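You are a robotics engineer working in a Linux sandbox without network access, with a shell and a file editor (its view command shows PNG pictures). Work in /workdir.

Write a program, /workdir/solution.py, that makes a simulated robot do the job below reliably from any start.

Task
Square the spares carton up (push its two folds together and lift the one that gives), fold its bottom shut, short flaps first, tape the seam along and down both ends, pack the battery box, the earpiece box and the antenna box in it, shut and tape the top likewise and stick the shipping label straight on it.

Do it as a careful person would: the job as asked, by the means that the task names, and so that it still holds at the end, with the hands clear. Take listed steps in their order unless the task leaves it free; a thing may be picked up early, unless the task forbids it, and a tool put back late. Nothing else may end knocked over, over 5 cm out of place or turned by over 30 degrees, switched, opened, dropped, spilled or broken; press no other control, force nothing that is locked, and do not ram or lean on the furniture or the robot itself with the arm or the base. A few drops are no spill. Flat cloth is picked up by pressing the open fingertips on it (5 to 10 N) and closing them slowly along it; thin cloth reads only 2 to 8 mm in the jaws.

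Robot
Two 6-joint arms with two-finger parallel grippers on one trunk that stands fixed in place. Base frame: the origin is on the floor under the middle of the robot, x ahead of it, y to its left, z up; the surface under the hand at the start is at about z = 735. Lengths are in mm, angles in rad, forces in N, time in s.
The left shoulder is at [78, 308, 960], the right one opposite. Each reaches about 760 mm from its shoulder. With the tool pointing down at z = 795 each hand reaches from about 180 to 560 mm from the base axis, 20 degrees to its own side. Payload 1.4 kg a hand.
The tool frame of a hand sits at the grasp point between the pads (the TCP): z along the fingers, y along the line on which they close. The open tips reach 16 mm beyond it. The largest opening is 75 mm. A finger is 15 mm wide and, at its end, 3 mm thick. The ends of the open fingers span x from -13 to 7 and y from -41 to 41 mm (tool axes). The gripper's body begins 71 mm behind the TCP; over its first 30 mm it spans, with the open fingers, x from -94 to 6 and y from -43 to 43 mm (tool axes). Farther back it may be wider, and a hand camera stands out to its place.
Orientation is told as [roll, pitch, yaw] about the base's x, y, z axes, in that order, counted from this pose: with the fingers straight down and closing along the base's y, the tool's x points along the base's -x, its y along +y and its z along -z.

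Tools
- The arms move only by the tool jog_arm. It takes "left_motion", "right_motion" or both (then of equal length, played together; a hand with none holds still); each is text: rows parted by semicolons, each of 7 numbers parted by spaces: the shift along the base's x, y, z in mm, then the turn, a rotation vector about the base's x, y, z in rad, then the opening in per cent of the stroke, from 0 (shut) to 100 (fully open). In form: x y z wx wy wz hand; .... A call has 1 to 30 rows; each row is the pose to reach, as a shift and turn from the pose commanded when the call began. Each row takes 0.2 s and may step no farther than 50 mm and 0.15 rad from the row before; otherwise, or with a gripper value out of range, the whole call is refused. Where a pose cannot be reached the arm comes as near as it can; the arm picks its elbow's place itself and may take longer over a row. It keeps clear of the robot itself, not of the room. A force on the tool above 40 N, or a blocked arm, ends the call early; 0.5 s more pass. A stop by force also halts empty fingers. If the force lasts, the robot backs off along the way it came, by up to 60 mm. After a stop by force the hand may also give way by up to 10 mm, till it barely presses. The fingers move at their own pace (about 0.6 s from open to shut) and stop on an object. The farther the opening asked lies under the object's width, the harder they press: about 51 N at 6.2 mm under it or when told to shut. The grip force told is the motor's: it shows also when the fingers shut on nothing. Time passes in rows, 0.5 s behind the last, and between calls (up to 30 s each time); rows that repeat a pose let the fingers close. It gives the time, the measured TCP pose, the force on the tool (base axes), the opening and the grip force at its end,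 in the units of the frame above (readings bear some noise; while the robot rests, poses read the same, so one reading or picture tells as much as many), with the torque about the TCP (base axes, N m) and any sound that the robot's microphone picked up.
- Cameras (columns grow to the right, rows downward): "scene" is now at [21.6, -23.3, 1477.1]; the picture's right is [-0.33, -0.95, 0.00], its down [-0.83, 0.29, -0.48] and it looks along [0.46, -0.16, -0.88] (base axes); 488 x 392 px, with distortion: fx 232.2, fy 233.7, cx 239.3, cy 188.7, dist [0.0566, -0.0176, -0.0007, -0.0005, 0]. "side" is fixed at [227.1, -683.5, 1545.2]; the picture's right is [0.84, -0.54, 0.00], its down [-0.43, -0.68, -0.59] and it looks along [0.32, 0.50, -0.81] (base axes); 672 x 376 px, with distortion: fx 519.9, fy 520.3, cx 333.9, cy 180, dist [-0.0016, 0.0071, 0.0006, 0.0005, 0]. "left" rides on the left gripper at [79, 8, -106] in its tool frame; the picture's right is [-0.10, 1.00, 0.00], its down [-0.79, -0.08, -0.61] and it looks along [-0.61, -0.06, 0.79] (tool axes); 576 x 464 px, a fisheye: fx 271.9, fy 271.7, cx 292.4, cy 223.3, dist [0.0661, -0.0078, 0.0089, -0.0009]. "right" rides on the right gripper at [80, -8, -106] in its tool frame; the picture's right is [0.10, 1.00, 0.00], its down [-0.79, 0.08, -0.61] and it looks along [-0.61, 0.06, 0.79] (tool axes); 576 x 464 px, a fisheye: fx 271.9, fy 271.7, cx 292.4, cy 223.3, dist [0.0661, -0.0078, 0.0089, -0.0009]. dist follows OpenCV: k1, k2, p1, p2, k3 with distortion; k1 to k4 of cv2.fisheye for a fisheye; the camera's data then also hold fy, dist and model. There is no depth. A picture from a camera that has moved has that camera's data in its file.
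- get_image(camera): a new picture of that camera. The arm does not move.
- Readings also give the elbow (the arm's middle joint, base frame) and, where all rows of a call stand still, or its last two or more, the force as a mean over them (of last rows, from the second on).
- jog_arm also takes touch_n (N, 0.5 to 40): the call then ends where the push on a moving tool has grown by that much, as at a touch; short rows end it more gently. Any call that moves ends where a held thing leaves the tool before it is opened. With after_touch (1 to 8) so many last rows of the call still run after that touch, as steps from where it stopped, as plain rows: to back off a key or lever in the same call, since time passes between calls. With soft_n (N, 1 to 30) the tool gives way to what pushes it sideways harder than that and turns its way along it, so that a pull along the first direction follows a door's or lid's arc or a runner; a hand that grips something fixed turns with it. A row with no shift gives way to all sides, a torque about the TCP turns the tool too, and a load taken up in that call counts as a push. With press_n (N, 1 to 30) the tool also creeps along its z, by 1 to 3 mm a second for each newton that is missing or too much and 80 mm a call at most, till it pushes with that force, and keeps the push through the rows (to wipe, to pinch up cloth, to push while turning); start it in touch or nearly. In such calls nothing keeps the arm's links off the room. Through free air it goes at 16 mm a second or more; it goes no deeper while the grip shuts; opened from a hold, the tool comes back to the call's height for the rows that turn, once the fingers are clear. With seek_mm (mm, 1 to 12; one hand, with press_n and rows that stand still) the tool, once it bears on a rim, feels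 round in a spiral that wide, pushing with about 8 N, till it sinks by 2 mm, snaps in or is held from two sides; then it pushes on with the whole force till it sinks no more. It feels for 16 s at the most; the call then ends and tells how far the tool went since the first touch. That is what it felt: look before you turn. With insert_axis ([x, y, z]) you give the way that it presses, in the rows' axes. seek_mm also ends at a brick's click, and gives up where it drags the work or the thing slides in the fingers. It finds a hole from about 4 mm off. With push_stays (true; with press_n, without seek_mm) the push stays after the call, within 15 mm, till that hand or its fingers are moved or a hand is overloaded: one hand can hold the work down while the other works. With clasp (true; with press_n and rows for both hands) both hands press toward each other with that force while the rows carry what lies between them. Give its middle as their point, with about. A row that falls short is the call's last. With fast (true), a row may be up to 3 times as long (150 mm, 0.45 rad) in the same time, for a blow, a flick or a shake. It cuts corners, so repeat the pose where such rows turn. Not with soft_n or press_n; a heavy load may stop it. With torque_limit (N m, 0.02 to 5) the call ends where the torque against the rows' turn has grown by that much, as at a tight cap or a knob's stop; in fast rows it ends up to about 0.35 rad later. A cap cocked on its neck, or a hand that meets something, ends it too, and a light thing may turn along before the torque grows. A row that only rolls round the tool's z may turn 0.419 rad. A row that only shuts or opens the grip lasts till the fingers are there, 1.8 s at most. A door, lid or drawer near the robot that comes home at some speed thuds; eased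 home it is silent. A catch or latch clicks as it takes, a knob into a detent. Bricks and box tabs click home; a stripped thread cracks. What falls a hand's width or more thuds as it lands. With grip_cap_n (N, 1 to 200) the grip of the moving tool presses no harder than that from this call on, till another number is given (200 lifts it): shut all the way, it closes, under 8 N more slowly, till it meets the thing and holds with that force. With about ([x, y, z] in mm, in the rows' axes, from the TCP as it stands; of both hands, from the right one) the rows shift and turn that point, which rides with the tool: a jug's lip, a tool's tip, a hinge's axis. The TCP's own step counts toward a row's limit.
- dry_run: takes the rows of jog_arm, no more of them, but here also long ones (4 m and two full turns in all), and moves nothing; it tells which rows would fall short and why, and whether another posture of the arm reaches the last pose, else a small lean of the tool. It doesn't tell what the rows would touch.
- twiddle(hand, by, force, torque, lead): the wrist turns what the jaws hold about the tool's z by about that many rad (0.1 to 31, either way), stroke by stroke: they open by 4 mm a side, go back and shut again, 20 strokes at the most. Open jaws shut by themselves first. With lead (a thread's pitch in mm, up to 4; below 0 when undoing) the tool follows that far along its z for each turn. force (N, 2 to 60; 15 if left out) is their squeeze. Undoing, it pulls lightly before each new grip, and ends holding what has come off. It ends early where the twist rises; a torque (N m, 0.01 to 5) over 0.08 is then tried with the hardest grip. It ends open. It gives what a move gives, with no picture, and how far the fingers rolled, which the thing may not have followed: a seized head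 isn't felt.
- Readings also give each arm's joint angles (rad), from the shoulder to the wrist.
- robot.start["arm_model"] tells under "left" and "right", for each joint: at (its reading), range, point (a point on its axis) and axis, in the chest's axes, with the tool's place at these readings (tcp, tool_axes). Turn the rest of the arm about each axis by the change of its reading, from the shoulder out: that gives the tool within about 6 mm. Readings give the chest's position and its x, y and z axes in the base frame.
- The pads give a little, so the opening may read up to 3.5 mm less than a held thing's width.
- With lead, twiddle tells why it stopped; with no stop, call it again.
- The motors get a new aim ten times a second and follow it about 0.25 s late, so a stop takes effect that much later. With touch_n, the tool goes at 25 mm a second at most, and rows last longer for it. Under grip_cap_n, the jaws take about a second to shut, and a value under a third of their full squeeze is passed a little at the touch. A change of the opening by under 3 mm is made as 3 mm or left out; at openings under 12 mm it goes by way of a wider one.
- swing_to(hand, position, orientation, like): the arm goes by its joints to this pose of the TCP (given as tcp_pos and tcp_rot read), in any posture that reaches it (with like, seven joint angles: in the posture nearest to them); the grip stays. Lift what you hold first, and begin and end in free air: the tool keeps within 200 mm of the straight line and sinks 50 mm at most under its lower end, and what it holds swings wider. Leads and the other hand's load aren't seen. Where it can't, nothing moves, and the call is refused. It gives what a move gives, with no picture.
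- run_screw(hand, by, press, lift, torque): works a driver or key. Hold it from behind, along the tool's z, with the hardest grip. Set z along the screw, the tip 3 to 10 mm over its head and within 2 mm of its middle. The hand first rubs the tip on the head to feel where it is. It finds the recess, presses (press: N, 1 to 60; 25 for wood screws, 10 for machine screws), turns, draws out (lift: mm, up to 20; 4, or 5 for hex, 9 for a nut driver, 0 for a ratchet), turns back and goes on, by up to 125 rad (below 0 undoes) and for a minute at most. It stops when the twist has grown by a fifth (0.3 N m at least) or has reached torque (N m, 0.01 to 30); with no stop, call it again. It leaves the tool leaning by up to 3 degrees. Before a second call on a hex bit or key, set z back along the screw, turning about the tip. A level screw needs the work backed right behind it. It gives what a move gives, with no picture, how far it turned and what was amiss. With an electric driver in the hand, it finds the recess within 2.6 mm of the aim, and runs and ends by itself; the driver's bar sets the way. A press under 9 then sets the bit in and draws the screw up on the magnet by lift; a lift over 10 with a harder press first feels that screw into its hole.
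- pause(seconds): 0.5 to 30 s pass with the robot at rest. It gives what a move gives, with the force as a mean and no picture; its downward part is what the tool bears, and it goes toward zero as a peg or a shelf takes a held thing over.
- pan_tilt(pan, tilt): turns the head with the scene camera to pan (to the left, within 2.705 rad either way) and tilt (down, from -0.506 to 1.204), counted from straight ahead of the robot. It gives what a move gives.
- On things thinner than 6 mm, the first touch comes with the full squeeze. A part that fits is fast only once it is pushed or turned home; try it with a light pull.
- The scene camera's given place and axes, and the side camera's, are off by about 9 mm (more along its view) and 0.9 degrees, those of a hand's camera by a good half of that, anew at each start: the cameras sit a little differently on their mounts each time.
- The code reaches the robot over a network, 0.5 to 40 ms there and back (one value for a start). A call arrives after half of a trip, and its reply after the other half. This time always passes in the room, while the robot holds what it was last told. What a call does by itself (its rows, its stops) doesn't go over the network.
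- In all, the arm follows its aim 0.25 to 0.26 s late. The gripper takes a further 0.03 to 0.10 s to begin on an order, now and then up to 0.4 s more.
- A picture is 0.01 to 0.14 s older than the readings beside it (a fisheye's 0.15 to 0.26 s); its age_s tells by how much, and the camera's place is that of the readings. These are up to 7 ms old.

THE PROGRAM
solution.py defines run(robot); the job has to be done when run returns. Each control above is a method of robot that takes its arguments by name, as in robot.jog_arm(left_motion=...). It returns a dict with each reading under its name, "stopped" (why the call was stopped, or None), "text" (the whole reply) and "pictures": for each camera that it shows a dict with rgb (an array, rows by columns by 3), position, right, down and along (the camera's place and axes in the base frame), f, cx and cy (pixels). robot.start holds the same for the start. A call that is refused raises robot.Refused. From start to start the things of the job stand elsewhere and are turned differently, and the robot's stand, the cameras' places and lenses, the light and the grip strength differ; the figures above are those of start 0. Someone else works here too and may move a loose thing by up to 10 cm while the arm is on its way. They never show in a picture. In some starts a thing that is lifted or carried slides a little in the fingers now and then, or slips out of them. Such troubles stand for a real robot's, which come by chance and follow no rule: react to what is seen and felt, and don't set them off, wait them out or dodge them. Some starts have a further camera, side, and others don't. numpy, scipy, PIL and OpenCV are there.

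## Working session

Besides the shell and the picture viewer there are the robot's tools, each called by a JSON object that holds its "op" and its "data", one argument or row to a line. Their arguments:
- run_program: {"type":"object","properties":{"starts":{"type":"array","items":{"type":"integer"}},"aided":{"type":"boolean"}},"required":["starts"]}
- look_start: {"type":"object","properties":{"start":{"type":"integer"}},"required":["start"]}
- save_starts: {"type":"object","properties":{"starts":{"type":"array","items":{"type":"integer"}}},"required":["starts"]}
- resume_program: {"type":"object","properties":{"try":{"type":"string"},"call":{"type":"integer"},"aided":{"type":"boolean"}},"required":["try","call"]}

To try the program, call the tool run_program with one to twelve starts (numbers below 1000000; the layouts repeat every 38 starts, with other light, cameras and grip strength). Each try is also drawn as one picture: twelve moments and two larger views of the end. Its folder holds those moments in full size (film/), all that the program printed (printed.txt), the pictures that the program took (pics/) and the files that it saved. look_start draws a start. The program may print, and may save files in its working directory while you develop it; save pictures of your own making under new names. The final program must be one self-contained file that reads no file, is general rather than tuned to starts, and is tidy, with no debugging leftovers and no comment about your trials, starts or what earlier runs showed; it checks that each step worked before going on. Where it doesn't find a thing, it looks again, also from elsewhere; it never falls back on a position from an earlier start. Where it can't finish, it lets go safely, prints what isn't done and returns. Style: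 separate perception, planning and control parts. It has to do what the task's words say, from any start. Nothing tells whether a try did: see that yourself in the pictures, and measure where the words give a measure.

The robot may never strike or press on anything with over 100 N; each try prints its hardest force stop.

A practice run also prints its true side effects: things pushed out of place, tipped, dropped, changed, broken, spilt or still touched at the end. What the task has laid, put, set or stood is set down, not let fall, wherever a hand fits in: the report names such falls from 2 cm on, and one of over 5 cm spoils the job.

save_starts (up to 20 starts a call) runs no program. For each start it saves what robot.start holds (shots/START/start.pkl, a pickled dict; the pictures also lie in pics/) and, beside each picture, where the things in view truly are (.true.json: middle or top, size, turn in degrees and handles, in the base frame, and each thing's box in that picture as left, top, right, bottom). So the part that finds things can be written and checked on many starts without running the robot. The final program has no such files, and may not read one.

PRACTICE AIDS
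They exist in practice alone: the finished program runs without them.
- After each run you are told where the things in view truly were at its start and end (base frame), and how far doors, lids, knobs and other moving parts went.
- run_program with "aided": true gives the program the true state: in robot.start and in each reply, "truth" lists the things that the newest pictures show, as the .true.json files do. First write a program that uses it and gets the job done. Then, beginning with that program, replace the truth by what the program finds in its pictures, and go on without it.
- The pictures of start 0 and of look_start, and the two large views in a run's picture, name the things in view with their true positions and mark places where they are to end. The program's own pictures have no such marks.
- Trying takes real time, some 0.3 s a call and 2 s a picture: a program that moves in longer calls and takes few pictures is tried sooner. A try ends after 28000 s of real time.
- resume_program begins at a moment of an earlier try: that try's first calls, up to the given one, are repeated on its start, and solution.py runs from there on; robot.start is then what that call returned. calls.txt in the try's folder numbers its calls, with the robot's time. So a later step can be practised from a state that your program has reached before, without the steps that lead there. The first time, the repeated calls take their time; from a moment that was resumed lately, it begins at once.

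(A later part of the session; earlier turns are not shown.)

```bash
cd /workdir && cat src/perception.py
```

```text
from things import *

# ======================================================================================================================
# Perception
# ======================================================================================================================


def first_hits(start, rays, faces):
    """For each ray, the number of the first face that it meets (-1 for none) and how far away that is."""
    normals = unit(np.cross(faces[:, 1] - faces[:, 0], faces[:, 3] - faces[:, 0]))
    slope = rays @ normals.T
    ranges = ((faces[:, 0] - start) * normals).sum(-1) / np.where(np.abs(slope) < 1e-9, 1e-9, slope)
    inward = np.cross(normals[:, None], np.roll(faces, -1, 1) - faces)
    margins = np.einsum('rk,fek->rfe', rays, inward) * ranges[..., None] + ((start - faces) * inward).sum(-1)
    ranges = np.where((margins >= 0).all(-1) & (ranges > 0), ranges, np.inf)
    return np.where(np.isfinite(ranges.min(1)), ranges.argmin(1), -1), ranges.min(1)


def marked(faces, marks):
    """The points on faces' edges that marks stand for: each a face, a corner and a share of the way to the next."""
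    face, corner, share = marks
    return faces[face, corner] * (1 - share) + faces[face, (corner + 1) % 4] * share


class Camera:
    """Maps between the pixels of one picture and the base frame."""

    def __init__(self, data, mount=None):
        u, _, vt = np.linalg.svd(np.column_stack([data['right'], data['down'], data['along']]))
        shift, turn = mount or (ZERO, np.eye(3))
        self.position, self.R = vec(*data['position']) + u @ vt @ shift, u @ vt @ turn
        self.focus, self.centre = vec(data['f'], data.get('fy', data['f'])), vec(data['cx'], data['cy'])
        self.k = vec(*data.get('dist', [0] * 5))
        self.fisheye = data.get('model') == 'fisheye'

    def project(self, points):
        seen, k = (points - self.position) @ self.R, self.k
        if self.fisheye:
            r = norm(seen[..., :2]) + 1e-9
            angle = np.minimum(np.arctan2(r, seen[..., 2]), 1.7)
            plane = seen[..., :2] * (angle * np.polyval([*k[3::-1], 1], angle ** 2) / r)[..., None]
        else:
            x, y = np.moveaxis(seen[..., :2] / np.maximum(seen[..., 2:], 1e-3), -1, 0)
            r2 = np.minimum(x * x + y * y, 3.5)
            gain = np.polyval([k[4], k[1], k[0], 1], r2)
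            plane = np.stack([x * gain + 2 * k[2] * x * y + k[3] * (r2 + 2 * x * x),
                              y * gain + 2 * k[3] * x * y + k[2] * (r2 + 2 * y * y)], -1)
        return plane * self.focus + self.centre

    def onto(self, points, z):
        """Where the rays through these points meet the level plane at z."""
        rays = points - self.position
        return self.position + rays * ((z - self.position[2]) / np.minimum(rays[..., 2], -1e-3))[..., None]


class Picture:
    """A picture with its camera, the arms that hide parts of it, and its colours as they differ from the table's."""

    def __init__(self, data, arms, mount=None, usual_shade=None):
        self.data, self.camera, self.arms = data, Camera(data, mount), arms
        self.rgb = np.asarray(data['rgb'], np.float32)
        logs = np.log(cv2.GaussianBlur(self.rgb, (0, 0), 0.6) + 4)
        shades = np.dstack([logs[..., 0] - logs[..., 1], logs[..., 1] - logs[..., 2], logs[..., 1]])
        self.shade = self.table_shade(shades)
        if usual_shade is not None and norm((self.shade - usual_shade)[:2]) > 0.06:
            self.shade = usual_shade
        self.red, self.yellow, self.light = np.moveaxis(shades - self.shade, -1, 0)
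        self.brown = 3.25 * self.red + 4.05 * self.yellow

    def table_shade(self, shades):
        """The table is the warmer one of the bright colours in the middle of the work."""
        points = grid(range(330, 660, 8), range(-640, 170, 8), [TABLE]).T
        seen = self.sample(shades, points[self.shows(points)])
        if len(seen) < 50:
            seen = shades.reshape(-1, 3)
        bright = seen[seen[:, 2] >= np.percentile(seen[:, 2], 92) - 0.15]
        return np.median(bright[bright[:, 1] >= np.percentile(bright[:, 1], 35)], 0).astype(np.float32)

    def paint(self, colour, shade=0.0):
        """For each pixel, how much it has of this colour, from 0 to 1."""
        red, yellow, light, brown = self.red, self.yellow, self.light + shade, self.brown
        return {
            'brown': lambda: ramp(brown - 0.8 * np.clip(light, -0.3, 0.2), 0.45, 0.95) * ramp(red, 0, 0.05),
            'tape': lambda: ramp(brown, 1.9, 2.6) * ramp(red, 0.15, 0.22),
            'white': lambda: ramp(-brown, 0.3, 0.7) * ramp(light, -0.5, -0.25),
            'dark': lambda: ramp(-light, 0.6, 1.0),
            'table': lambda: ramp(light, -0.5, -0.25),
            'platform': lambda: ramp(-yellow, 0.1, 0.25) * ramp(-light, 0.3, 0.6),
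            'gun': lambda: ramp(red, 0.19, 0.27),
            'battery box': lambda: ramp(-yellow, 0.35, 0.55) * ramp(-red, 0.2, 0.35) * ramp(light, -1.6, -1.2),
            'earpiece box': lambda: ramp(-red, 0.17, 0.3) * ramp(yellow, -0.2, -0.05),
            'antenna box': lambda: (ramp(yellow, 0.25, 0.45) * ramp(yellow - 2.5 * red, 0.05, 0.2)
                                    * ramp(red, -0.1, -0.03)),
            'pale': lambda: ramp(-yellow, 0.04, 0.11) * ramp(light, -0.7, -0.4),
        }[colour]().astype(np.float32)

    def at(self, image, pixels):
        flat = pixels.reshape(-1, 2).astype(np.float32)
        rows = np.resize(flat, (len(flat) // 1000 + 1, 1000, 2))
        values = cv2.remap(image, rows, None, cv2.INTER_LINEAR, borderMode=cv2.BORDER_REPLICATE)
        return values.reshape(-1, *image.shape[2:])[:len(flat)].reshape(pixels.shape[:-1] + image.shape[2:])

    def sample(self, image, points):
        return self.at(image, self.camera.project(points))

    def spans(self, points, lengths):
        """The pixels that lengths cover at these points."""
        seen = (points - self.camera.position) @ self.camera.R
        return lengths * self.camera.focus[0] / np.maximum(norm(seen) if self.camera.fisheye else seen[..., 2], lengths)

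    def spread(self, paint, thing, width):
        """The paint, smeared over a width at a thing's place."""
        return cv2.dilate(paint, np.ones((1 + int(self.spans(thing.origin, width)),) * 2))

    def shows(self, points):
        """Which points lie in the picture with no arm before them."""
        pixels = self.camera.project(points)
        framed = ((pixels > 2) & (pixels < vec(*self.rgb.shape[1::-1]) - 3)).all(-1)
        rays, to_balls = points - self.camera.position, self.arms.middles - self.camera.position
        ranges = norm(rays)[..., None]
        along = np.clip((rays / ranges) @ to_balls.T, 0, ranges)
        squares = (to_balls ** 2).sum(-1) - 2 * along * ((rays / ranges) @ to_balls.T) + along ** 2
        return framed & (squares > self.arms.radii ** 2).all(-1)

    def locate(self, thing, evidence, reach, yaws, table=None, cell=4.0):
        """The place within reach, and on the table, where the thing covers the most evidence; also that a cell."""
        z = thing.faces()[..., 2].mean()
        shadows = [self.camera.onto(replace(thing, yaw=yaw).faces(), z)[..., :2] for yaw in yaws]
        low, high = np.min(shadows, (0, 1, 2)) - cell, np.max(shadows, (0, 1, 2)) + cell
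        steps, size = int(reach / cell), np.ceil((high - low) / cell).astype(int)
        xs, ys = (low[i] + cell * np.arange(-steps, size[i] + steps) for i in (0, 1))
        cells = np.stack(np.broadcast_arrays(xs[None], ys[:, None], z), -1)
        plan = (self.sample(evidence, cells) * self.shows(cells)).astype(np.float32)
        shifts = cell * np.dstack(np.meshgrid(*[np.arange(-steps, steps + 1)] * 2, [0]))
        allowed = True if table is None else table.inside(thing.origin + shifts) > 0
        best = -np.inf, thing, 0.0
        for yaw, shadow in zip(yaws, shadows):
            mask = np.zeros(size[::-1], np.uint8)
            for face in shadow:
                cv2.fillConvexPoly(mask, np.round((face - low) / cell * 8).astype(np.int32), 1, shift=3)
            scores = np.where(allowed, cv2.matchTemplate(plan, mask.astype(np.float32), cv2.TM_CCORR), -1e9)
            row, column = np.unravel_index(scores.argmax(), scores.shape)
            if scores.max() > best[0]:
                x, y = vec(thing.x, thing.y) + shifts[row, column, :2]
                best = scores.max(), replace(thing, x=x, y=y, yaw=yaw), scores.max() / mask.sum()
        return best[1:]

    def edges(self, faces, spacing):
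        """Marks on the faces' edges, where these can be seen.

        Also the direction across each edge in the picture, outward on the outline, and which ones are on the outline.
        """
        sides = np.roll(faces, -1, 1) - faces
        counts = np.maximum(norm(sides) / spacing, 1).astype(int)
        marks = np.array([(f, c, (i + 0.5) / n) for (f, c), n in np.ndenumerate(counts) for i in range(n)])
        face, corner, share = marks[:, 0].astype(int), marks[:, 1].astype(int), marks[:, 2:]
        points, start = faces[face, corner] + share * sides[face, corner], self.camera.position
        rays, ranges = unit(points - start), norm(points - start)
        aside = unit(np.cross(rays, sides[face, corner]) + 1e-9) * 2.5 / self.camera.focus[0]
        one, other = (first_hits(start, unit(rays + sign * aside), faces)[0] for sign in (1, -1))
        normals = unit(np.cross(sides[:, 0], sides[:, 1]))
        outside = (one < 0) != (other < 0)
        folded = (one >= 0) & (other >= 0) & (np.abs((normals[one] * normals[other]).sum(-1)) < 0.9)
        keep = (outside | folded) & (first_hits(start, rays, faces)[1] > ranges - 8) & self.shows(points)
        pixels = self.camera.project(points)
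        across = self.camera.project(points + aside * (ranges * np.where(one < 0, 1, -1))[:, None]) - pixels
        along = unit(self.camera.project(points + 0.01 * sides[face, corner]) - pixels + 1e-9)
        across = unit(across - along * (across * along).sum(-1, keepdims=True) + 1e-9)
        return (face[keep], corner[keep], share[keep]), across[keep], outside[keep]

    def snap(self, pixels, across, outside, paint, reach):
        """How far across from each pixel the best edge lies, and how clear it is, from 0 to 1."""
        offsets = np.arange(-reach - 2, reach + 2.1, 0.5)
        along = across[:, ::-1] * vec(1, -1)
        probes = pixels[:, None] + offsets[:, None] * across[:, None]
        colours = np.mean([self.at(self.rgb, probes + k * along[:, None]) for k in (-1, 0, 1)], 0)
        steps = norm(colours[:, 2:] - colours[:, :-2])[:, 2:-2] / (colours.mean((1, 2))[:, None] + 30)
        painted = self.at(paint, probes)
        falls = np.where(outside[:, None], ramp(painted[:, 1:-7] - painted[:, 7:-1], 0.1, 0.5), 0.6)
        peaks = (steps[:, 1:-1] >= steps[:, :-2]) & (steps[:, 1:-1] >= steps[:, 2:])
        clear = ramp(steps[:, 1:-1], 0.03, 0.12) * falls * peaks
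        offsets = offsets[4:-4]
        best = (clear * np.sqrt(steps[:, 1:-1]) * np.exp(-(offsets / reach) ** 2)).argmax(1)
        rows = np.arange(len(best))
        before, peak, after = (steps[rows, best + k] for k in (0, 1, 2))
        lopsided = np.clip((after - before) / (2 * peak - before - after + 1e-9), -1, 1)
        return offsets[best] + 0.25 * lopsided, clear[rows, best]

    def silhouette(self, faces):
        """The pixels that faces cover where no arm hides them."""
        mask, balls = np.zeros(self.light.shape, np.uint8), self.arms
        for face in self.camera.project(faces):
            cv2.fillConvexPoly(mask, np.round(face * 8).astype(np.int32), 1, shift=3)
        for pixel, radius in zip(self.camera.project(balls.middles), self.spans(balls.middles, balls.radii)):
            cv2.circle(mask, np.clip(pixel, -9999, 9999).astype(int).tolist(), int(radius), 0, -1)
        return mask

    def likeness(self, thing, paint, fitted=False):
        """How well the picture bears a thing out, by paint and edges. Once it is fitted, all its edges must show."""
        faces = thing.faces()
        marks, across, outside = self.edges(faces, 7.0)
        if not len(across):
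            return 0.0
        clear = self.snap(self.camera.project(marked(faces, marks)), across, outside, paint, 1.0)[1]
        merits = 10 * (clear - 0.6) if fitted else 3 * (clear - 0.25)
        return ((paint - 0.5) * self.silhouette(faces)).sum() + merits.sum()

    def refine(self, thing, paint, spreads, reaches=(4, 3, 2, 1.5), spacing=7.0, expected=None):
        """Fits the named fields of a thing to the edges in the picture; each may stray by about its spread.

        Gives the thing, and how many points of its outline show and which share of these lies on an edge.
        """
        names, spread = list(spreads), vec(*spreads.values())
        values, first = (vec(*(getattr(one, name) for name in names)) for one in (thing, expected or thing))

        def varied(v):
            return replace(thing, **dict(zip(names, v.tolist())))

        def pixels_of(v):
            return self.camera.project(marked(varied(v).faces(), marks))

        for reach in reaches:
            marks, across, outside = self.edges(varied(values).faces(), spacing)
            if outside.sum() < 4:
                return thing, 0, 0.0
            pixels = pixels_of(values)
            offsets, clear = self.snap(pixels, across, outside, paint, reach)
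            slopes = np.column_stack([((pixels_of(values + step) - pixels) * across).sum(-1) / step.sum()
                                      for step in np.diag(0.02 * spread)])
            change = np.zeros(len(names))
            for _ in range(5):
                weights = clear / (1 + ((offsets - slopes @ change) / (0.3 * reach)) ** 2)
                change = np.linalg.solve((slopes.T * weights) @ slopes + np.diag(spread ** -2),
                                         (slopes.T * weights) @ offsets + (first - values) / spread ** 2)
            values = values + change
        on_edge = (np.abs(offsets - slopes @ change) < 1) & (clear > 0.3)
        return varied(values), outside.sum(), on_edge[outside].mean()


@dataclass(frozen=True)
class Seeming:
    """Faces as they seem to lie to a camera that sits off its told pose, which is at the origin."""
    shape: np.ndarray
    origin: np.ndarray
    x: float = 0.0
    y: float = 0.0
    z: float = 0.0
    roll: float = 0.0
    pitch: float = 0.0
    yaw: float = 0.0

    @property
    def turn(self):
        return rz(self.yaw) @ ry(self.pitch) @ rx(self.roll)

    def faces(self):
        return self.origin + (self.shape - self.origin + vec(self.x, self.y, self.z)) @ self.turn.T


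def find_mount(picture):
    """How the head camera really sits, as a shift and a turn in its own axes; None if the platform doesn't show."""
    camera, paint = picture.camera, picture.paint('platform')
    told = Seeming(sheet(vec(153, -396, 910), 792 * EY, -221 * EX)[None], camera.position)
    deck, _ = picture.locate(told, paint - 0.5, 48, (-2, -1, 0, 1, 2))
    spreads = dict(x=9, y=9, z=11, roll=0.9, pitch=0.9, yaw=0.9)
    deck, shown, fitting = picture.refine(deck, paint, spreads, (6, 5, 4, 3, 2, 1.5), 5.0, told)
    if shown < 100 or fitting < 0.55:
        return None
    return -camera.R.T @ vec(deck.x, deck.y, deck.z), camera.R.T @ deck.turn.T @ camera.R


def carried(data, read, true):
    """A hand camera's data, for the hand's true pose in place of the one that was read."""
    turn = true[1] @ read[1].T
    axes = {axis: turn @ data[axis] for axis in ('right', 'down', 'along')}
    return {**data, **axes, 'position': true[0] + turn @ (data['position'] - read[0])}


def trace_flat(picture, flat):
    """Points of the flat carton's outline, the pixels where they show and the way across it there; or None.

    The camera may be turned far from its told pose.
    """
    camera, brown, best = picture.camera, picture.paint('brown'), ZERO
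    (block,), told = flat.blocks(), Seeming(flat.faces(), camera.position)

    def fall(width, angles):
        turns = np.swapaxes(rz(angles[:, 2]) @ ry(angles[:, 1]) @ rx(angles[:, 0]), 1, 2)
        inner, outer = (camera.position + (outline(block.grown(by).faces()[5:], 24) - camera.position) @ turns
                        for by in (-width, width))
        return ((picture.sample(brown, inner) - picture.sample(brown, outer)) * picture.shows(outer)).sum(1)

    for step, margin in ((2.5, 12), (0.8, 5)):
        choices = best + grid(*[np.arange(-6, 7) * step] * 3).T
        best = choices[piecemeal(partial(fall, margin), choices, 300).argmax()]
    spreads = dict(x=15, y=15, z=15, roll=4, pitch=4, yaw=4)
    seen, shown, fitting = picture.refine(replace(told, roll=best[0], pitch=best[1], yaw=best[2]), brown, spreads,
                                          (14, 10, 8, 6, 4, 3, 2), 6.0)
    if shown < 100 or fitting < 0.45:
        return None
    marks, across, outside = picture.edges(seen.faces(), 6.0)
    pixels = camera.project(marked(seen.faces(), marks))
    offsets, clear = picture.snap(pixels, across, outside, brown, 3)
    kept = outside & (clear > 0.5)
    return marked(told.shape, marks)[kept], (pixels + offsets[:, None] * across)[kept], across[kept]


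def find_fingertip(pictures, expected):
    """The pixel of a finger's apex: the finger is dark in all pictures, and what lies behind it is not."""
    offsets = np.dstack(np.meshgrid(*[np.arange(-32, 32, 0.25)] * 2))
    patches = [picture.at(picture.rgb.max(-1), expected + offsets) for picture in pictures]
    patch = np.percentile(patches, 70, 0)
    dark = (patch < np.percentile(patch, (3, 70)).mean()).astype(np.uint8)
    parts = cv2.connectedComponents(cv2.morphologyEx(dark, cv2.MORPH_OPEN, np.ones((9, 9))))[1]
    finger = offsets[parts == 1 + np.bincount(parts[-1], minlength=2)[1:].argmax()]
    top = finger[finger[:, 1] < finger[:, 1].min(initial=32) + 4]
    return expected + top.mean(0) if len(top) and np.ptp(top[:, 0]) < 12 else None


def fit_arm(hand, views, flat):
    """An arm's flaw and its camera's mount, from views (picture, tool pose as read) of the flat carton; or None."""
    traces = [(picture.data, read, trace) for picture, read in views if (trace := trace_flat(picture, flat))]
    first, (p, R) = views[0]
    apexes = p + vec((5, -39.5, 15.5), (5, 39.5, 15.5)) @ R.T
    tips = [find_fingertip([picture for picture, _ in views], pixel) for pixel in first.camera.project(apexes)]
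    spreads = np.r_[np.radians((2, 2, 3, 5, 4, 5)), [8] * 3, 3.2, 3.2, 5.5, np.radians([0.35] * 3)]

    def named(values):
        angles, shift, place, turn = np.split(values * spreads, (6, 9, 12))
        return Flaw(angles, shift), (place, from_rotvec(turn))

    def misses(values):
        flaw, mount = named(values)
        parts = []
        for data, read, (points, pixels, across) in traces:
            p, R = tool_pose(hand, solve(hand, *read)[0] + flaw.angles)
            camera = Camera(carried(data, read, (p + flaw.shift, R)), mount)
            parts.append(((camera.project(points) - pixels) * across).sum(-1))
        return np.concatenate(parts)

    def all_misses(values):
        pixels = Camera(first.data, named(values)[1]).project(apexes)
        return np.concatenate([misses(values) / 9, values] + [a - b for a, b in zip(pixels, tips) if b is not None])

    if len(traces) < 5:
        return None
    best = least_squares(all_misses, np.zeros(len(spreads))).x
    return named(best) if misses(best).std() < 6 else None


def find_table(picture):
    """The table by its front and left edges, where the picture gets darker."""
    def edge(lines, outward):
        shown = picture.shows(lines)
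        level = np.where(shown, picture.sample(picture.paint('table'), lines), np.nan)
        falls = np.nansum(level[:-4] - level[4:], 1) / (5 + shown[4:].sum(1))
        return lines[2 + falls.argmax(), 0] @ np.abs(outward)

    front = edge(grid(range(420, 190, -3), range(-450, 120, 6), [TABLE]).T.reshape(77, -1, 3), -EX)
    strip = grid(front + np.arange(10, 150, 4), range(90, 540, 3), [TABLE]).T.reshape(-1, 150, 3)
    table = Table(front, edge(strip.swapaxes(0, 1), EY), 0)
    table, shown, fitting = picture.refine(table, picture.paint('table'), dict(x=10, y=10, yaw=3), (6, 4, 2))
    return table if shown > 50 and fitting > 0.25 else None


def find_leaflet(picture, table):
    """The leaflet by its foot: white above it, and none of that before or beside it."""
    white = picture.paint('white')
    along, across = grid(np.linspace(-205, 205, 30), (10, 20))
    ends, up = grid((-1, 1), np.linspace(10, 70, 15))
    inner = np.r_[np.c_[0.45 * across, along, 0.89 * across], np.c_[0.45 * up, 200 * ends, 0.89 * up]]
    outer = np.r_[np.c_[-across, along, 0 * across], np.c_[0.45 * up, 222 * ends, 0.89 * up]]
    x, y, yaw = grid(table.x + np.arange(330, 600, 10), table.y + np.arange(-680, -300, 12), range(-16, 17, 4))
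    inner, outer = (np.c_[x, y, 0 * x + TABLE][:, None] + p @ np.swapaxes(rz(yaw), 1, 2) for p in (inner, outer))
    score = ((picture.sample(white, inner) - picture.sample(white, outer)) * picture.shows(outer)).mean(1)
    best = score.argmax()
    leaflet = Leaflet(x[best], y[best], yaw[best])
    return picture.refine(leaflet, white, dict(x=10, y=10, yaw=4), (4, 2))[0] if score[best] > 0.15 else None


def find_box(picture, guess, reach, table):
    """A box by its colour and the pale print beside that."""
    hue = picture.paint(guess.name)
    paint = np.maximum(hue, picture.paint('pale')) * picture.spread(hue, guess, 70)
    paint = cv2.morphologyEx(paint, cv2.MORPH_CLOSE, np.ones((3, 3)), iterations=2)
    evidence = hue + paint - 0.55
    box, cover = picture.locate(guess, evidence, reach, range(0, 180, 10), table)
    starts = [picture.locate(box, evidence, 24, [box.yaw + turn])[0] for turn in (0, -7, 7, 45, 70, 90, 110, 135)]
    reaches = np.geomspace(max(4, picture.spans(box.origin, 10)), 1.5, 4).round(1)
    fits = [picture.refine(start, paint, dict(x=10, y=10, yaw=10), reaches, 4.0) for start in starts]
    box, shown, fitting = max(fits, key=lambda fit: picture.likeness(fit[0], paint))
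    return box if cover > 0.12 and shown > 25 and fitting > (0.2 if picture.camera.fisheye else 0.4) else None


def is_hidden(picture, thing, screen):
    """Whether another thing hides a fair part of a thing's top."""
    rays = outline(thing.blocks()[0].grown(8).faces()[5:]) - picture.camera.position
    return (first_hits(picture.camera.position, unit(rays), screen.faces())[1] < norm(rays) - 30).mean() > 0.1


def find_feeder(picture, guess, reach, table):
    """The feeder by the white label in its dark frame."""
    white, dark = picture.paint('white'), picture.paint('dark')
    evidence = 2 * dark * picture.spread(white, guess, 90) + white * picture.spread(dark, guess, 90) - 0.7
    feeder, cover = picture.locate(guess, evidence, reach, range(-45, 46, 10), replace(table, y=table.y - 40))
    label, _ = picture.locate(Label(feeder.x, feeder.y, 0), white - 0.3, 40, range(-48, 49, 6), cell=3.0)
    label, shown, fitting = picture.refine(label, white, dict(x=10, y=10, yaw=10), spacing=4.0)
    return feeder.put(label) if cover > 0.1 and shown > 40 and fitting > 0.5 else None


def find_gun(picture, guess, reach, yaws, table):
    paint = picture.paint('gun')
    gun, cover = picture.locate(guess, paint - 0.5, reach, yaws, table)
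    gun, shown, fitting = picture.refine(gun, paint, dict(x=10, y=10, yaw=8), spacing=5.0)
    return gun if cover > 0.12 and shown > 30 and fitting > 0.4 else None


def find_flat(picture, guess, reach, yaws, table):
    """The flat carton. The slots between its upper flaps are dark, and lie nearer to the fold at -a."""
    brown = picture.paint('brown')
    flat, cover = picture.locate(guess, brown - 0.5, reach, yaws, table, 6.0)
    flat, shown, fitting = picture.refine(flat, brown, dict(x=10, y=10, yaw=5), (5, 3, 2, 1.5))
    if cover < 0.15 or shown < 60 or fitting < 0.5:
        return None
    x, y = flat.at(Tube.WALL)[:2]
    along, across = grid(range(40, 61, 2), np.r_[-128:-56:4, 60:132:4])

    def slots(tube):
        points = tube.world(np.c_[along, across, 0 * along + 13]).reshape(11, -1, 3)
        light = picture.sample(picture.light, points)
        return ((np.median(light, 0) - light.min(0)) * picture.shows(points).all(0)).sum()

    return max(flat, replace(flat, x=x, y=y, yaw=wrapped(flat.yaw + 180)), key=slots)


def find_carton(picture, guess, reach, turn, table, doubts):
    """The lying or standing carton. doubts: field -> the values that it may have."""
    brown = picture.paint('brown')
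    spreads = dict(x=10, y=10, yaw=5)
    if isinstance(guess, Tube):
        spreads['angle'] = 5
    else:
        spreads.update({side: 6 if 8 < getattr(guess, side) < 80 else 0.7 for side in SIDES}, skew=guess.play)
    spreads.update(dict.fromkeys(doubts, 6))
    carton = guess
    for _ in range(2):
        carton, cover = picture.locate(carton, brown - 0.5, reach, carton.yaw + np.linspace(-turn, turn, 9), table)
        for name, values in doubts.items():
            carton = max((replace(carton, **{name: v}) for v in values), key=lambda c: picture.likeness(c, brown))
        reach, turn = 16, min(turn, 6)
    carton, shown, fitting = picture.refine(carton, brown, spreads)
    return carton if cover > 0.1 and shown > 50 and fitting > 0.55 else None


def find_again(picture, carton):
    """The carton where it was, more exactly unless the hands hide too much of it."""
    seen, shown, fitting = picture.refine(carton, picture.paint('brown'), dict(x=6, y=6, yaw=3), (6, 4, 2, 1.5))
    return seen if shown > 30 and fitting > 0.45 else carton


def has_moved(picture, thing, table):
    """Whether a thing lies well away from its place. Of a box, the colour tells enough."""
    if isinstance(thing, Box):
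        block, = thing.blocks()
        paint = picture.paint(thing.name) > 0.6
        near, far = ((paint * picture.silhouette(block.grown(by).faces())).sum() for by in (18, 120))
        return near <= 0.9 * far
    paint = picture.paint('gun' if isinstance(thing, Gun) else 'brown') - 0.5
    seen, cover = picture.locate(thing, paint, 120, thing.yaw + vec(0, -6, 6, -14, 14, -25, 25), table)
    return not seen.near(thing, 22, 10) and cover > max(picture.locate(thing, paint, 12, [thing.yaw])[1] + 0.016, 0.08)


def find_label(picture, carton):
    """The label on the carton's top."""
    white = picture.paint('white')
    label, cover = picture.locate(Label(*carton.at(0, 20)[:2], carton.yaw, carton.rim + 5), white - 0.3, 66,
                                  carton.yaw + np.arange(-30, 31, 6), cell=3.0)
    label, shown, fitting = picture.refine(label, white, dict(x=10, y=10, yaw=10), spacing=4.0)
    return label if cover > 0.1 and shown > 40 and fitting > 0.5 else None


def taped_share(picture, carton, start, end):
    """How much of a line on the carton bears tape, which is a deeper brown than the card beside it."""
    points = np.linspace(start, end, 40)[:, None] + vec(-12, 0, 12, -50, -40, 40, 50)[:, None] * EY
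    brown = picture.sample(picture.brown, carton.world(points))
    return (np.median(brown[:, :3], 1) - np.median(brown[:, 3:], 1) > 0.5).mean()


def find_roll(picture, carton):
    """How far the carton is rolled over. Its outline stays the same, but its top is taped, then plain, then hollow."""
    if taped_share(picture, carton, (-100, 0, 4), (100, 0, 4)) > 0.7:
        return 0
    light = picture.sample(picture.light, carton.world(grid(range(-105, 106, 7), range(-70, 71, 7), [0]).T))
    return 180 if np.ptp(np.percentile(light, (5, 95))) > 0.3 else 90


def is_inside(picture, carton, name):
    """Whether the carton's floor shows enough of a box's colour."""
    points = carton.world(grid(range(-110, 111, 4), range(-80, 81, 4), [TABLE + 35 - carton.rim]).T)
    return 16 * picture.sample(picture.paint(name, 1.0), points).sum() > 0.1 * np.prod(BOX_SIZES[name][:2])


def find_likeliest(picture, guesses, turn, table):
    """The carton in that one of several states which the picture bears out best."""
    brown = picture.paint('brown')
    for reach, turn in ((120, turn), (260, 2 * turn), (400, 80)):
        found = [find_carton(picture, guess, reach, turn, table, doubts) for guess, doubts in guesses]
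        if any(found):
            return max(filter(None, found), key=lambda carton: picture.likeness(carton, brown, True))
    return None


def find_roller(picture, roller, axes):
    """The roller of a gun with these axes, by the edges of the tape that runs down to it and round it."""
    across = axes[:, 2]
    below = unit(np.cross(roller - picture.camera.position, across))
    side, height = grid((-1, 1), range(0, 60, 3))[:, :, None]
    rim = np.r_[(vec(-11.5, -6.5, 0) + 24 * side * EZ + height * vec(-0.49, 0.87, 0)) @ axes.T,
                13.5 * below + np.arange(-21, 22, 2)[:, None] * across]
    outward = np.r_[side * across, [below] * 22]
    places = roller + grid(range(-45, 46), range(-14, 15, 2)).T @ [across, below]
    deep, inner, outer = (places[:, None] + rim + by * outward for by in (-8, -2.5, 2.5))
    colour = picture.sample(picture.rgb, inner)
    step, blur = (np.sqrt(ramp(norm(picture.sample(picture.rgb, points) - colour) / (colour.mean(-1) + 30), 0, 1))
                  for points in (outer, deep))
    weights = 0.3 + 0.7 * picture.sample(picture.paint('tape'), deep)
    scores = ((step - blur * np.abs(outward @ across)) * weights).mean(1)
    return places[scores.argmax()] if scores.max() > 0.2 else None
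```

```bash
cd /workdir && cat src/geometry.py; grep -h MEM runs/133_*/log.txt | awk '{k=$4; if($2>m[k]) m[k]=$2} END{for(k in m) print m[k],k}' | sort -n -r | head -40
```

```text
"""Squares a flat carton up, tapes its bottom, packs three boxes, tapes the top and sticks the label on.

Lengths are in mm and forces in N. Angles are in degrees, but for those of the joints, which are in rad.
The parts: geometry, the things of the job, perception, planning, control, and the steps of the job.
"""
import re
from contextlib import suppress
from dataclasses import dataclass, replace
from functools import partial
from itertools import combinations, permutations, product

import cv2
import numpy as np
from scipy.optimize import least_squares
from scipy.spatial.transform import Rotation

# ======================================================================================================================
# Geometry
# ======================================================================================================================

EX, EY, EZ = np.eye(3)
ZERO = np.zeros(3)
DOWN = np.diag([-1.0, 1.0, -1.0])                       # tool axes with the fingers straight down
AHEAD = np.array([[0, 0, 1.0], [0, 1, 0], [-1, 0, 0]])  # tool axes with all joints at zero
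HANDS = ('left', 'right')
OTHER = {'left': 'right', 'right': 'left'}
ARM_FOOT = {'left': np.array([60.0, 300.0, 960.0]), 'right': np.array([60.0, -300.0, 960.0])}
LOWEST = np.array([-2.58, -1.535, -1.535, -1.535, -1.535, -2.059])
HIGHEST = np.array([2.58, 2.059, 1.483, 1.535, 1.535, 2.059])
UPPER_ARM, FOREARM, FOREARM_BEND = 264.0, np.hypot(245, 60), np.arctan2(60, 245)
TIP = 16.0                                              # from the TCP to the fingertips
HAND_CAMERA = np.array([79.0, 0.0, -106.0])             # in tool axes
STROKE = 0.75                                           # mm of opening for one per cent


class Failed(Exception):
    """A step could not be done; the text says what was amiss."""


class Stopped(Failed):
    """The robot ended a move early."""


@dataclass(frozen=True)
class Flaw:
    """How an arm differs from what its motors read: by an angle in each joint, and by a shift as a whole."""
    angles: np.ndarray
    shift: np.ndarray


FLAWS = dict.fromkeys(HANDS, Flaw(np.zeros(6), ZERO))   # as far as they have been measured


def vec(*numbers):
    return np.array(numbers, float)


def norm(v):
    return np.linalg.norm(v, axis=-1)


def unit(v):
    return v / norm(v)[..., None]


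def sin(angle):
    return np.sin(np.radians(angle))


def cos(angle):
    return np.cos(np.radians(angle))


def ramp(value, low, high):
    return np.clip((value - low) / (high - low), 0, 1)


def heading(v):
    return np.degrees(np.arctan2(v[1], v[0]))


def wrapped(angle, period=360):
    return (angle + period / 2) % period - period / 2


def spin(axis, radians):
    """Rotation matrices about a coordinate axis, for one angle or an array of them."""
    c, s = np.cos(radians), np.sin(radians)
    R = np.zeros(np.shape(radians) + (3, 3))
    i, j = (axis + 1) % 3, (axis + 2) % 3
    R[..., axis, axis], R[..., i, i], R[..., j, j], R[..., j, i], R[..., i, j] = 1, c, c, s, -s
    return R


def rx(angle):
    return spin(0, np.radians(angle))


def ry(angle):
    return spin(1, np.radians(angle))


def rz(angle):
    return spin(2, np.radians(angle))


def from_rotvec(v):
    return Rotation.from_rotvec(v).as_matrix()


def rotvec(R):
    return Rotation.from_matrix(R).as_rotvec()


def frame(z, x):
    """Axes with this z, and with their x as near to this x as can be."""
    z = unit(z)
    x = unit(x - z * (x @ z))
    return np.column_stack([x, np.cross(z, x), z])


def attitude(tilt, toward, roll=0.0):
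    """Tool axes: the fingers tilted from straight down toward a heading, then rolled about themselves."""
    return rz(toward) @ ry(-np.asarray(tilt)) @ DOWN @ rz(roll)


def grid(*choices):
    """One column for each list of choices, with a row for each of their combinations."""
    return np.array(list(product(*choices)), float).T


def piecemeal(function, rows, size):
    """A function of many rows, worked out for so many at a time to spare memory."""
    return np.concatenate([function(rows[i:i + size]) for i in range(0, len(rows), size)])


def between(a, b, share):
    """The pose a share of the way from pose a to pose b."""
    return a[0] + (b[0] - a[0]) * share, from_rotvec(rotvec(b[1] @ a[1].T) * share) @ a[1]


def outline(faces, count=10):
    """Points on the edges of faces."""
    share = np.linspace(0, 1, count, endpoint=False)[:, None, None, None]
    return (faces * (1 - share) + np.roll(faces, -1, 1) * share).reshape(-1, 3)


def links(hand, joints):
    """Shoulder, elbow, start of the forearm, wrist, wrist hub and TCP, and the tool's axes, for joints (..., 6)."""
    R = spin(2, joints[..., 0])
    shoulder = ARM_FOOT[hand] + FLAWS[hand].shift + R @ vec(20, 0, 0)
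    R = R @ spin(1, joints[..., 1])
    elbow = shoulder + R @ vec(0, 0, UPPER_ARM)
    R = R @ spin(1, joints[..., 2])
    fore, wrist = elbow + R @ vec(40, 0, 55), elbow + R @ vec(245, 0, 60)
    R = R @ spin(1, joints[..., 3])
    hub = wrist + R @ vec(74, 0, 0)
    R = R @ spin(2, -joints[..., 4]) @ spin(0, joints[..., 5])
    return shoulder, elbow, fore, wrist, hub, hub + R @ vec(166.3, 0, -44), R @ AHEAD


def tool_pose(hand, joints):
    return links(hand, joints)[5:]


def solve(hand, p, R):
    """The joints for tool poses (..., 3), (..., 3, 3), and their least margin to a limit: below 0 is out of reach."""
    hub = p - 166.3 * R[..., 2] - 44 * R[..., 0] - ARM_FOOT[hand] - FLAWS[hand].shift
    swing = np.arctan2(hub[..., 1], hub[..., 0])
    M = spin(2, -swing) @ R @ AHEAD.T
    pitch = np.arctan2(-M[..., 2, 0], M[..., 0, 0])
    out, up = np.hypot(hub[..., 0], hub[..., 1]) - 20 - 74 * np.cos(pitch), hub[..., 2] + 74 * np.sin(pitch)
    span = np.hypot(out, up)
    bend = np.arccos(np.clip((span ** 2 - UPPER_ARM ** 2 - FOREARM ** 2) / (2 * UPPER_ARM * FOREARM), -1, 1))
    shoulder = np.arctan2(out, up) - np.arctan2(FOREARM * np.sin(bend), UPPER_ARM + FOREARM * np.cos(bend))
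    elbow = bend - np.pi / 2 + FOREARM_BEND
    joints = np.stack([swing, shoulder, elbow, pitch - shoulder - elbow, -np.arcsin(np.clip(M[..., 1, 0], -1, 1)),
                       np.arctan2(-M[..., 1, 2], M[..., 1, 1])], -1)
    motors = joints - FLAWS[hand].angles
    margin = np.minimum(motors - LOWEST, HIGHEST - motors).min(-1)
    return joints, np.minimum(margin, (UPPER_ARM + FOREARM - 8 - span) / 100)


def true_joints(hand, p, R):
    """Where the joints really are when this tool pose is read."""
    return solve(hand, p + FLAWS[hand].shift, R)[0] + FLAWS[hand].angles


def jacobian(hand, joints):
    """6 x 6: the TCP's shift and turn for a unit turn of each joint."""
    shoulder, elbow, _, wrist, hub, p, R = links(hand, joints)
    pitch_axis = spin(2, joints[0]) @ EY
    axes = [EZ, pitch_axis, pitch_axis, pitch_axis, np.cross(pitch_axis, unit(hub - wrist)), R[:, 2]]
    at = [ARM_FOOT[hand] + FLAWS[hand].shift, shoulder, elbow, wrist, hub, hub]
    return np.column_stack([np.r_[np.cross(axis, p - point), axis] for axis, point in zip(axes, at)])


def beyond(points, half):
    """How far points lie outside a box with these half sizes round the origin; below 0 is inside."""
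    excess = np.abs(points) - half
    return norm(np.maximum(excess, 0)) + np.minimum(excess.max(-1), 0)


class Block:
    """A box in the room: its middle, its axes and its half sizes."""

    def __init__(self, middle, R, half):
        self.middle, self.R, self.half = np.array(middle, float), R, np.array(half, float)

    def gap(self, points):
        return beyond((points - self.middle) @ self.R, self.half)

    def grown(self, by):
        """The block with its upright sides set farther out."""
        return Block(self.middle, self.R, self.half + (by, by, 0))

    def sunk(self, depth):
        return Block(self.middle - depth * EZ, self.R, self.half)

    def faces(self):
        """The six faces, each as four corners."""
        square = vec((-1, -1), (1, -1), (1, 1), (-1, 1))
        unit_faces = np.array([np.insert(square, axis, side, 1) for axis in range(3) for side in (-1, 1)])
        return self.middle + (unit_faces * self.half) @ self.R.T


class Disc:
    """A round thing that lies flat."""

    def __init__(self, middle, radius, half_height):
        self.middle, self.half = middle, vec(radius, half_height)

    def gap(self, points):
        off = points - self.middle
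        return beyond(np.stack([norm(off[..., :2]), off[..., 2]], -1), self.half)


class Balls:
    """A body in the room, covered by balls."""

    def __init__(self, middles, radii):
        self.middles, self.radii = middles.reshape(-1, 3), np.broadcast_to(radii, middles.shape[:-1]).ravel()

    def gap(self, points):
        squares = (points ** 2).sum(-1)[..., None] - 2 * points @ self.middles.T + (self.middles ** 2).sum(-1)
        return (np.sqrt(np.maximum(squares, 0)) - self.radii).min(-1)


PLATFORM = Block((-32, 0, 593), np.eye(3), (200, 390, 300))
MAST = Block((0, 0, 1250), np.eye(3), (50, 50, 350))
HAND_BALLS = vec((-44, 0, -200, 42), (-44, 0, -150, 42), (-66, 0, -92, 42), (-26, 0, -92, 42),
                 (79, 0, -106, 20), (35, 0, -125, 14))
FINGER_BALLS = vec((-3, 2, 9, 8), (-8, 5, -8, 13), (-18, 9, -32, 20), (-34, 12, -58, 26), (-7, 17, -62, 16),
                   (-78, 10, -63, 17))
ARM_RADII = vec(40, 40, 40, 40, 37, 37, 37, 37, 40, 39)


def tool_balls(grip, held=None):
    """Balls (x, y, z, radius in tool axes) that cover the hand at this opening, and what it holds."""
    finger = FINGER_BALLS + vec(0, grip * STROKE / 2, 0, 0)
    return np.vstack([HAND_BALLS, finger, finger * vec(1, -1, 1, 1)] + ([] if held is None else [held]))


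def arm_balls(hand, joints, tool):
    """The middles (..., n, 3) and radii (n) of balls that cover an arm, from the shoulder out, and its tool."""
    shoulder, elbow, fore, wrist, hub, p, R = links(hand, joints)
    motor = hub + 70 * np.cross(unit(hub - wrist), spin(2, joints[..., 0]) @ EY)
    arm = [shoulder + (elbow - shoulder) * share for share in (0.3, 0.55, 0.8, 1)]
    arm += [fore + (wrist - fore) * share for share in (0, 0.25, 0.5, 0.75, 1)] + [motor]
    middles = np.concatenate([np.stack(arm, -2), p[..., None, :] + tool[:, :3] @ np.swapaxes(R, -1, -2)], -2)
    return middles, np.r_[ARM_RADII, tool[:, 3]]
1125 see_feeder<survey
504 meet_folds<raise_wall
491 grip_box<slide_box
468 drag<slide_box
451 drag<square_up
346 see_carton<see_standing
239 see_gun<survey
237 see_flat<survey
218 see_box<see_boxes
205 spread<put_box
205 sight<run
205 see_carton<turn_over
205 roll<turn_over
205 peel_label<label
205 overfold_flap<fold_short_flap
205 move<cross
205 is_taped<tape
205 hold_seam<tape
205 grip_box<take_box
205 fold_short_flap<fold_shut
205 drag<drag_carton
204 run<tape
204 put_gun_back<tape
204 put_gun_back<free
194 take_box<pack
190 lay_label<label
186 stand_up
186 see_carton<stand_up
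186 pinch<tow
186 look_inside<pack
186 fold_long_flap<fold_long_flaps
185 see_carton<label
180 see_carton<see_lying
172 see_gun<move_gun
165 move<meet_folds
151 see_carton<tape
134 move<settle
134 move<descend
133 free<let_go
125 move<run
```

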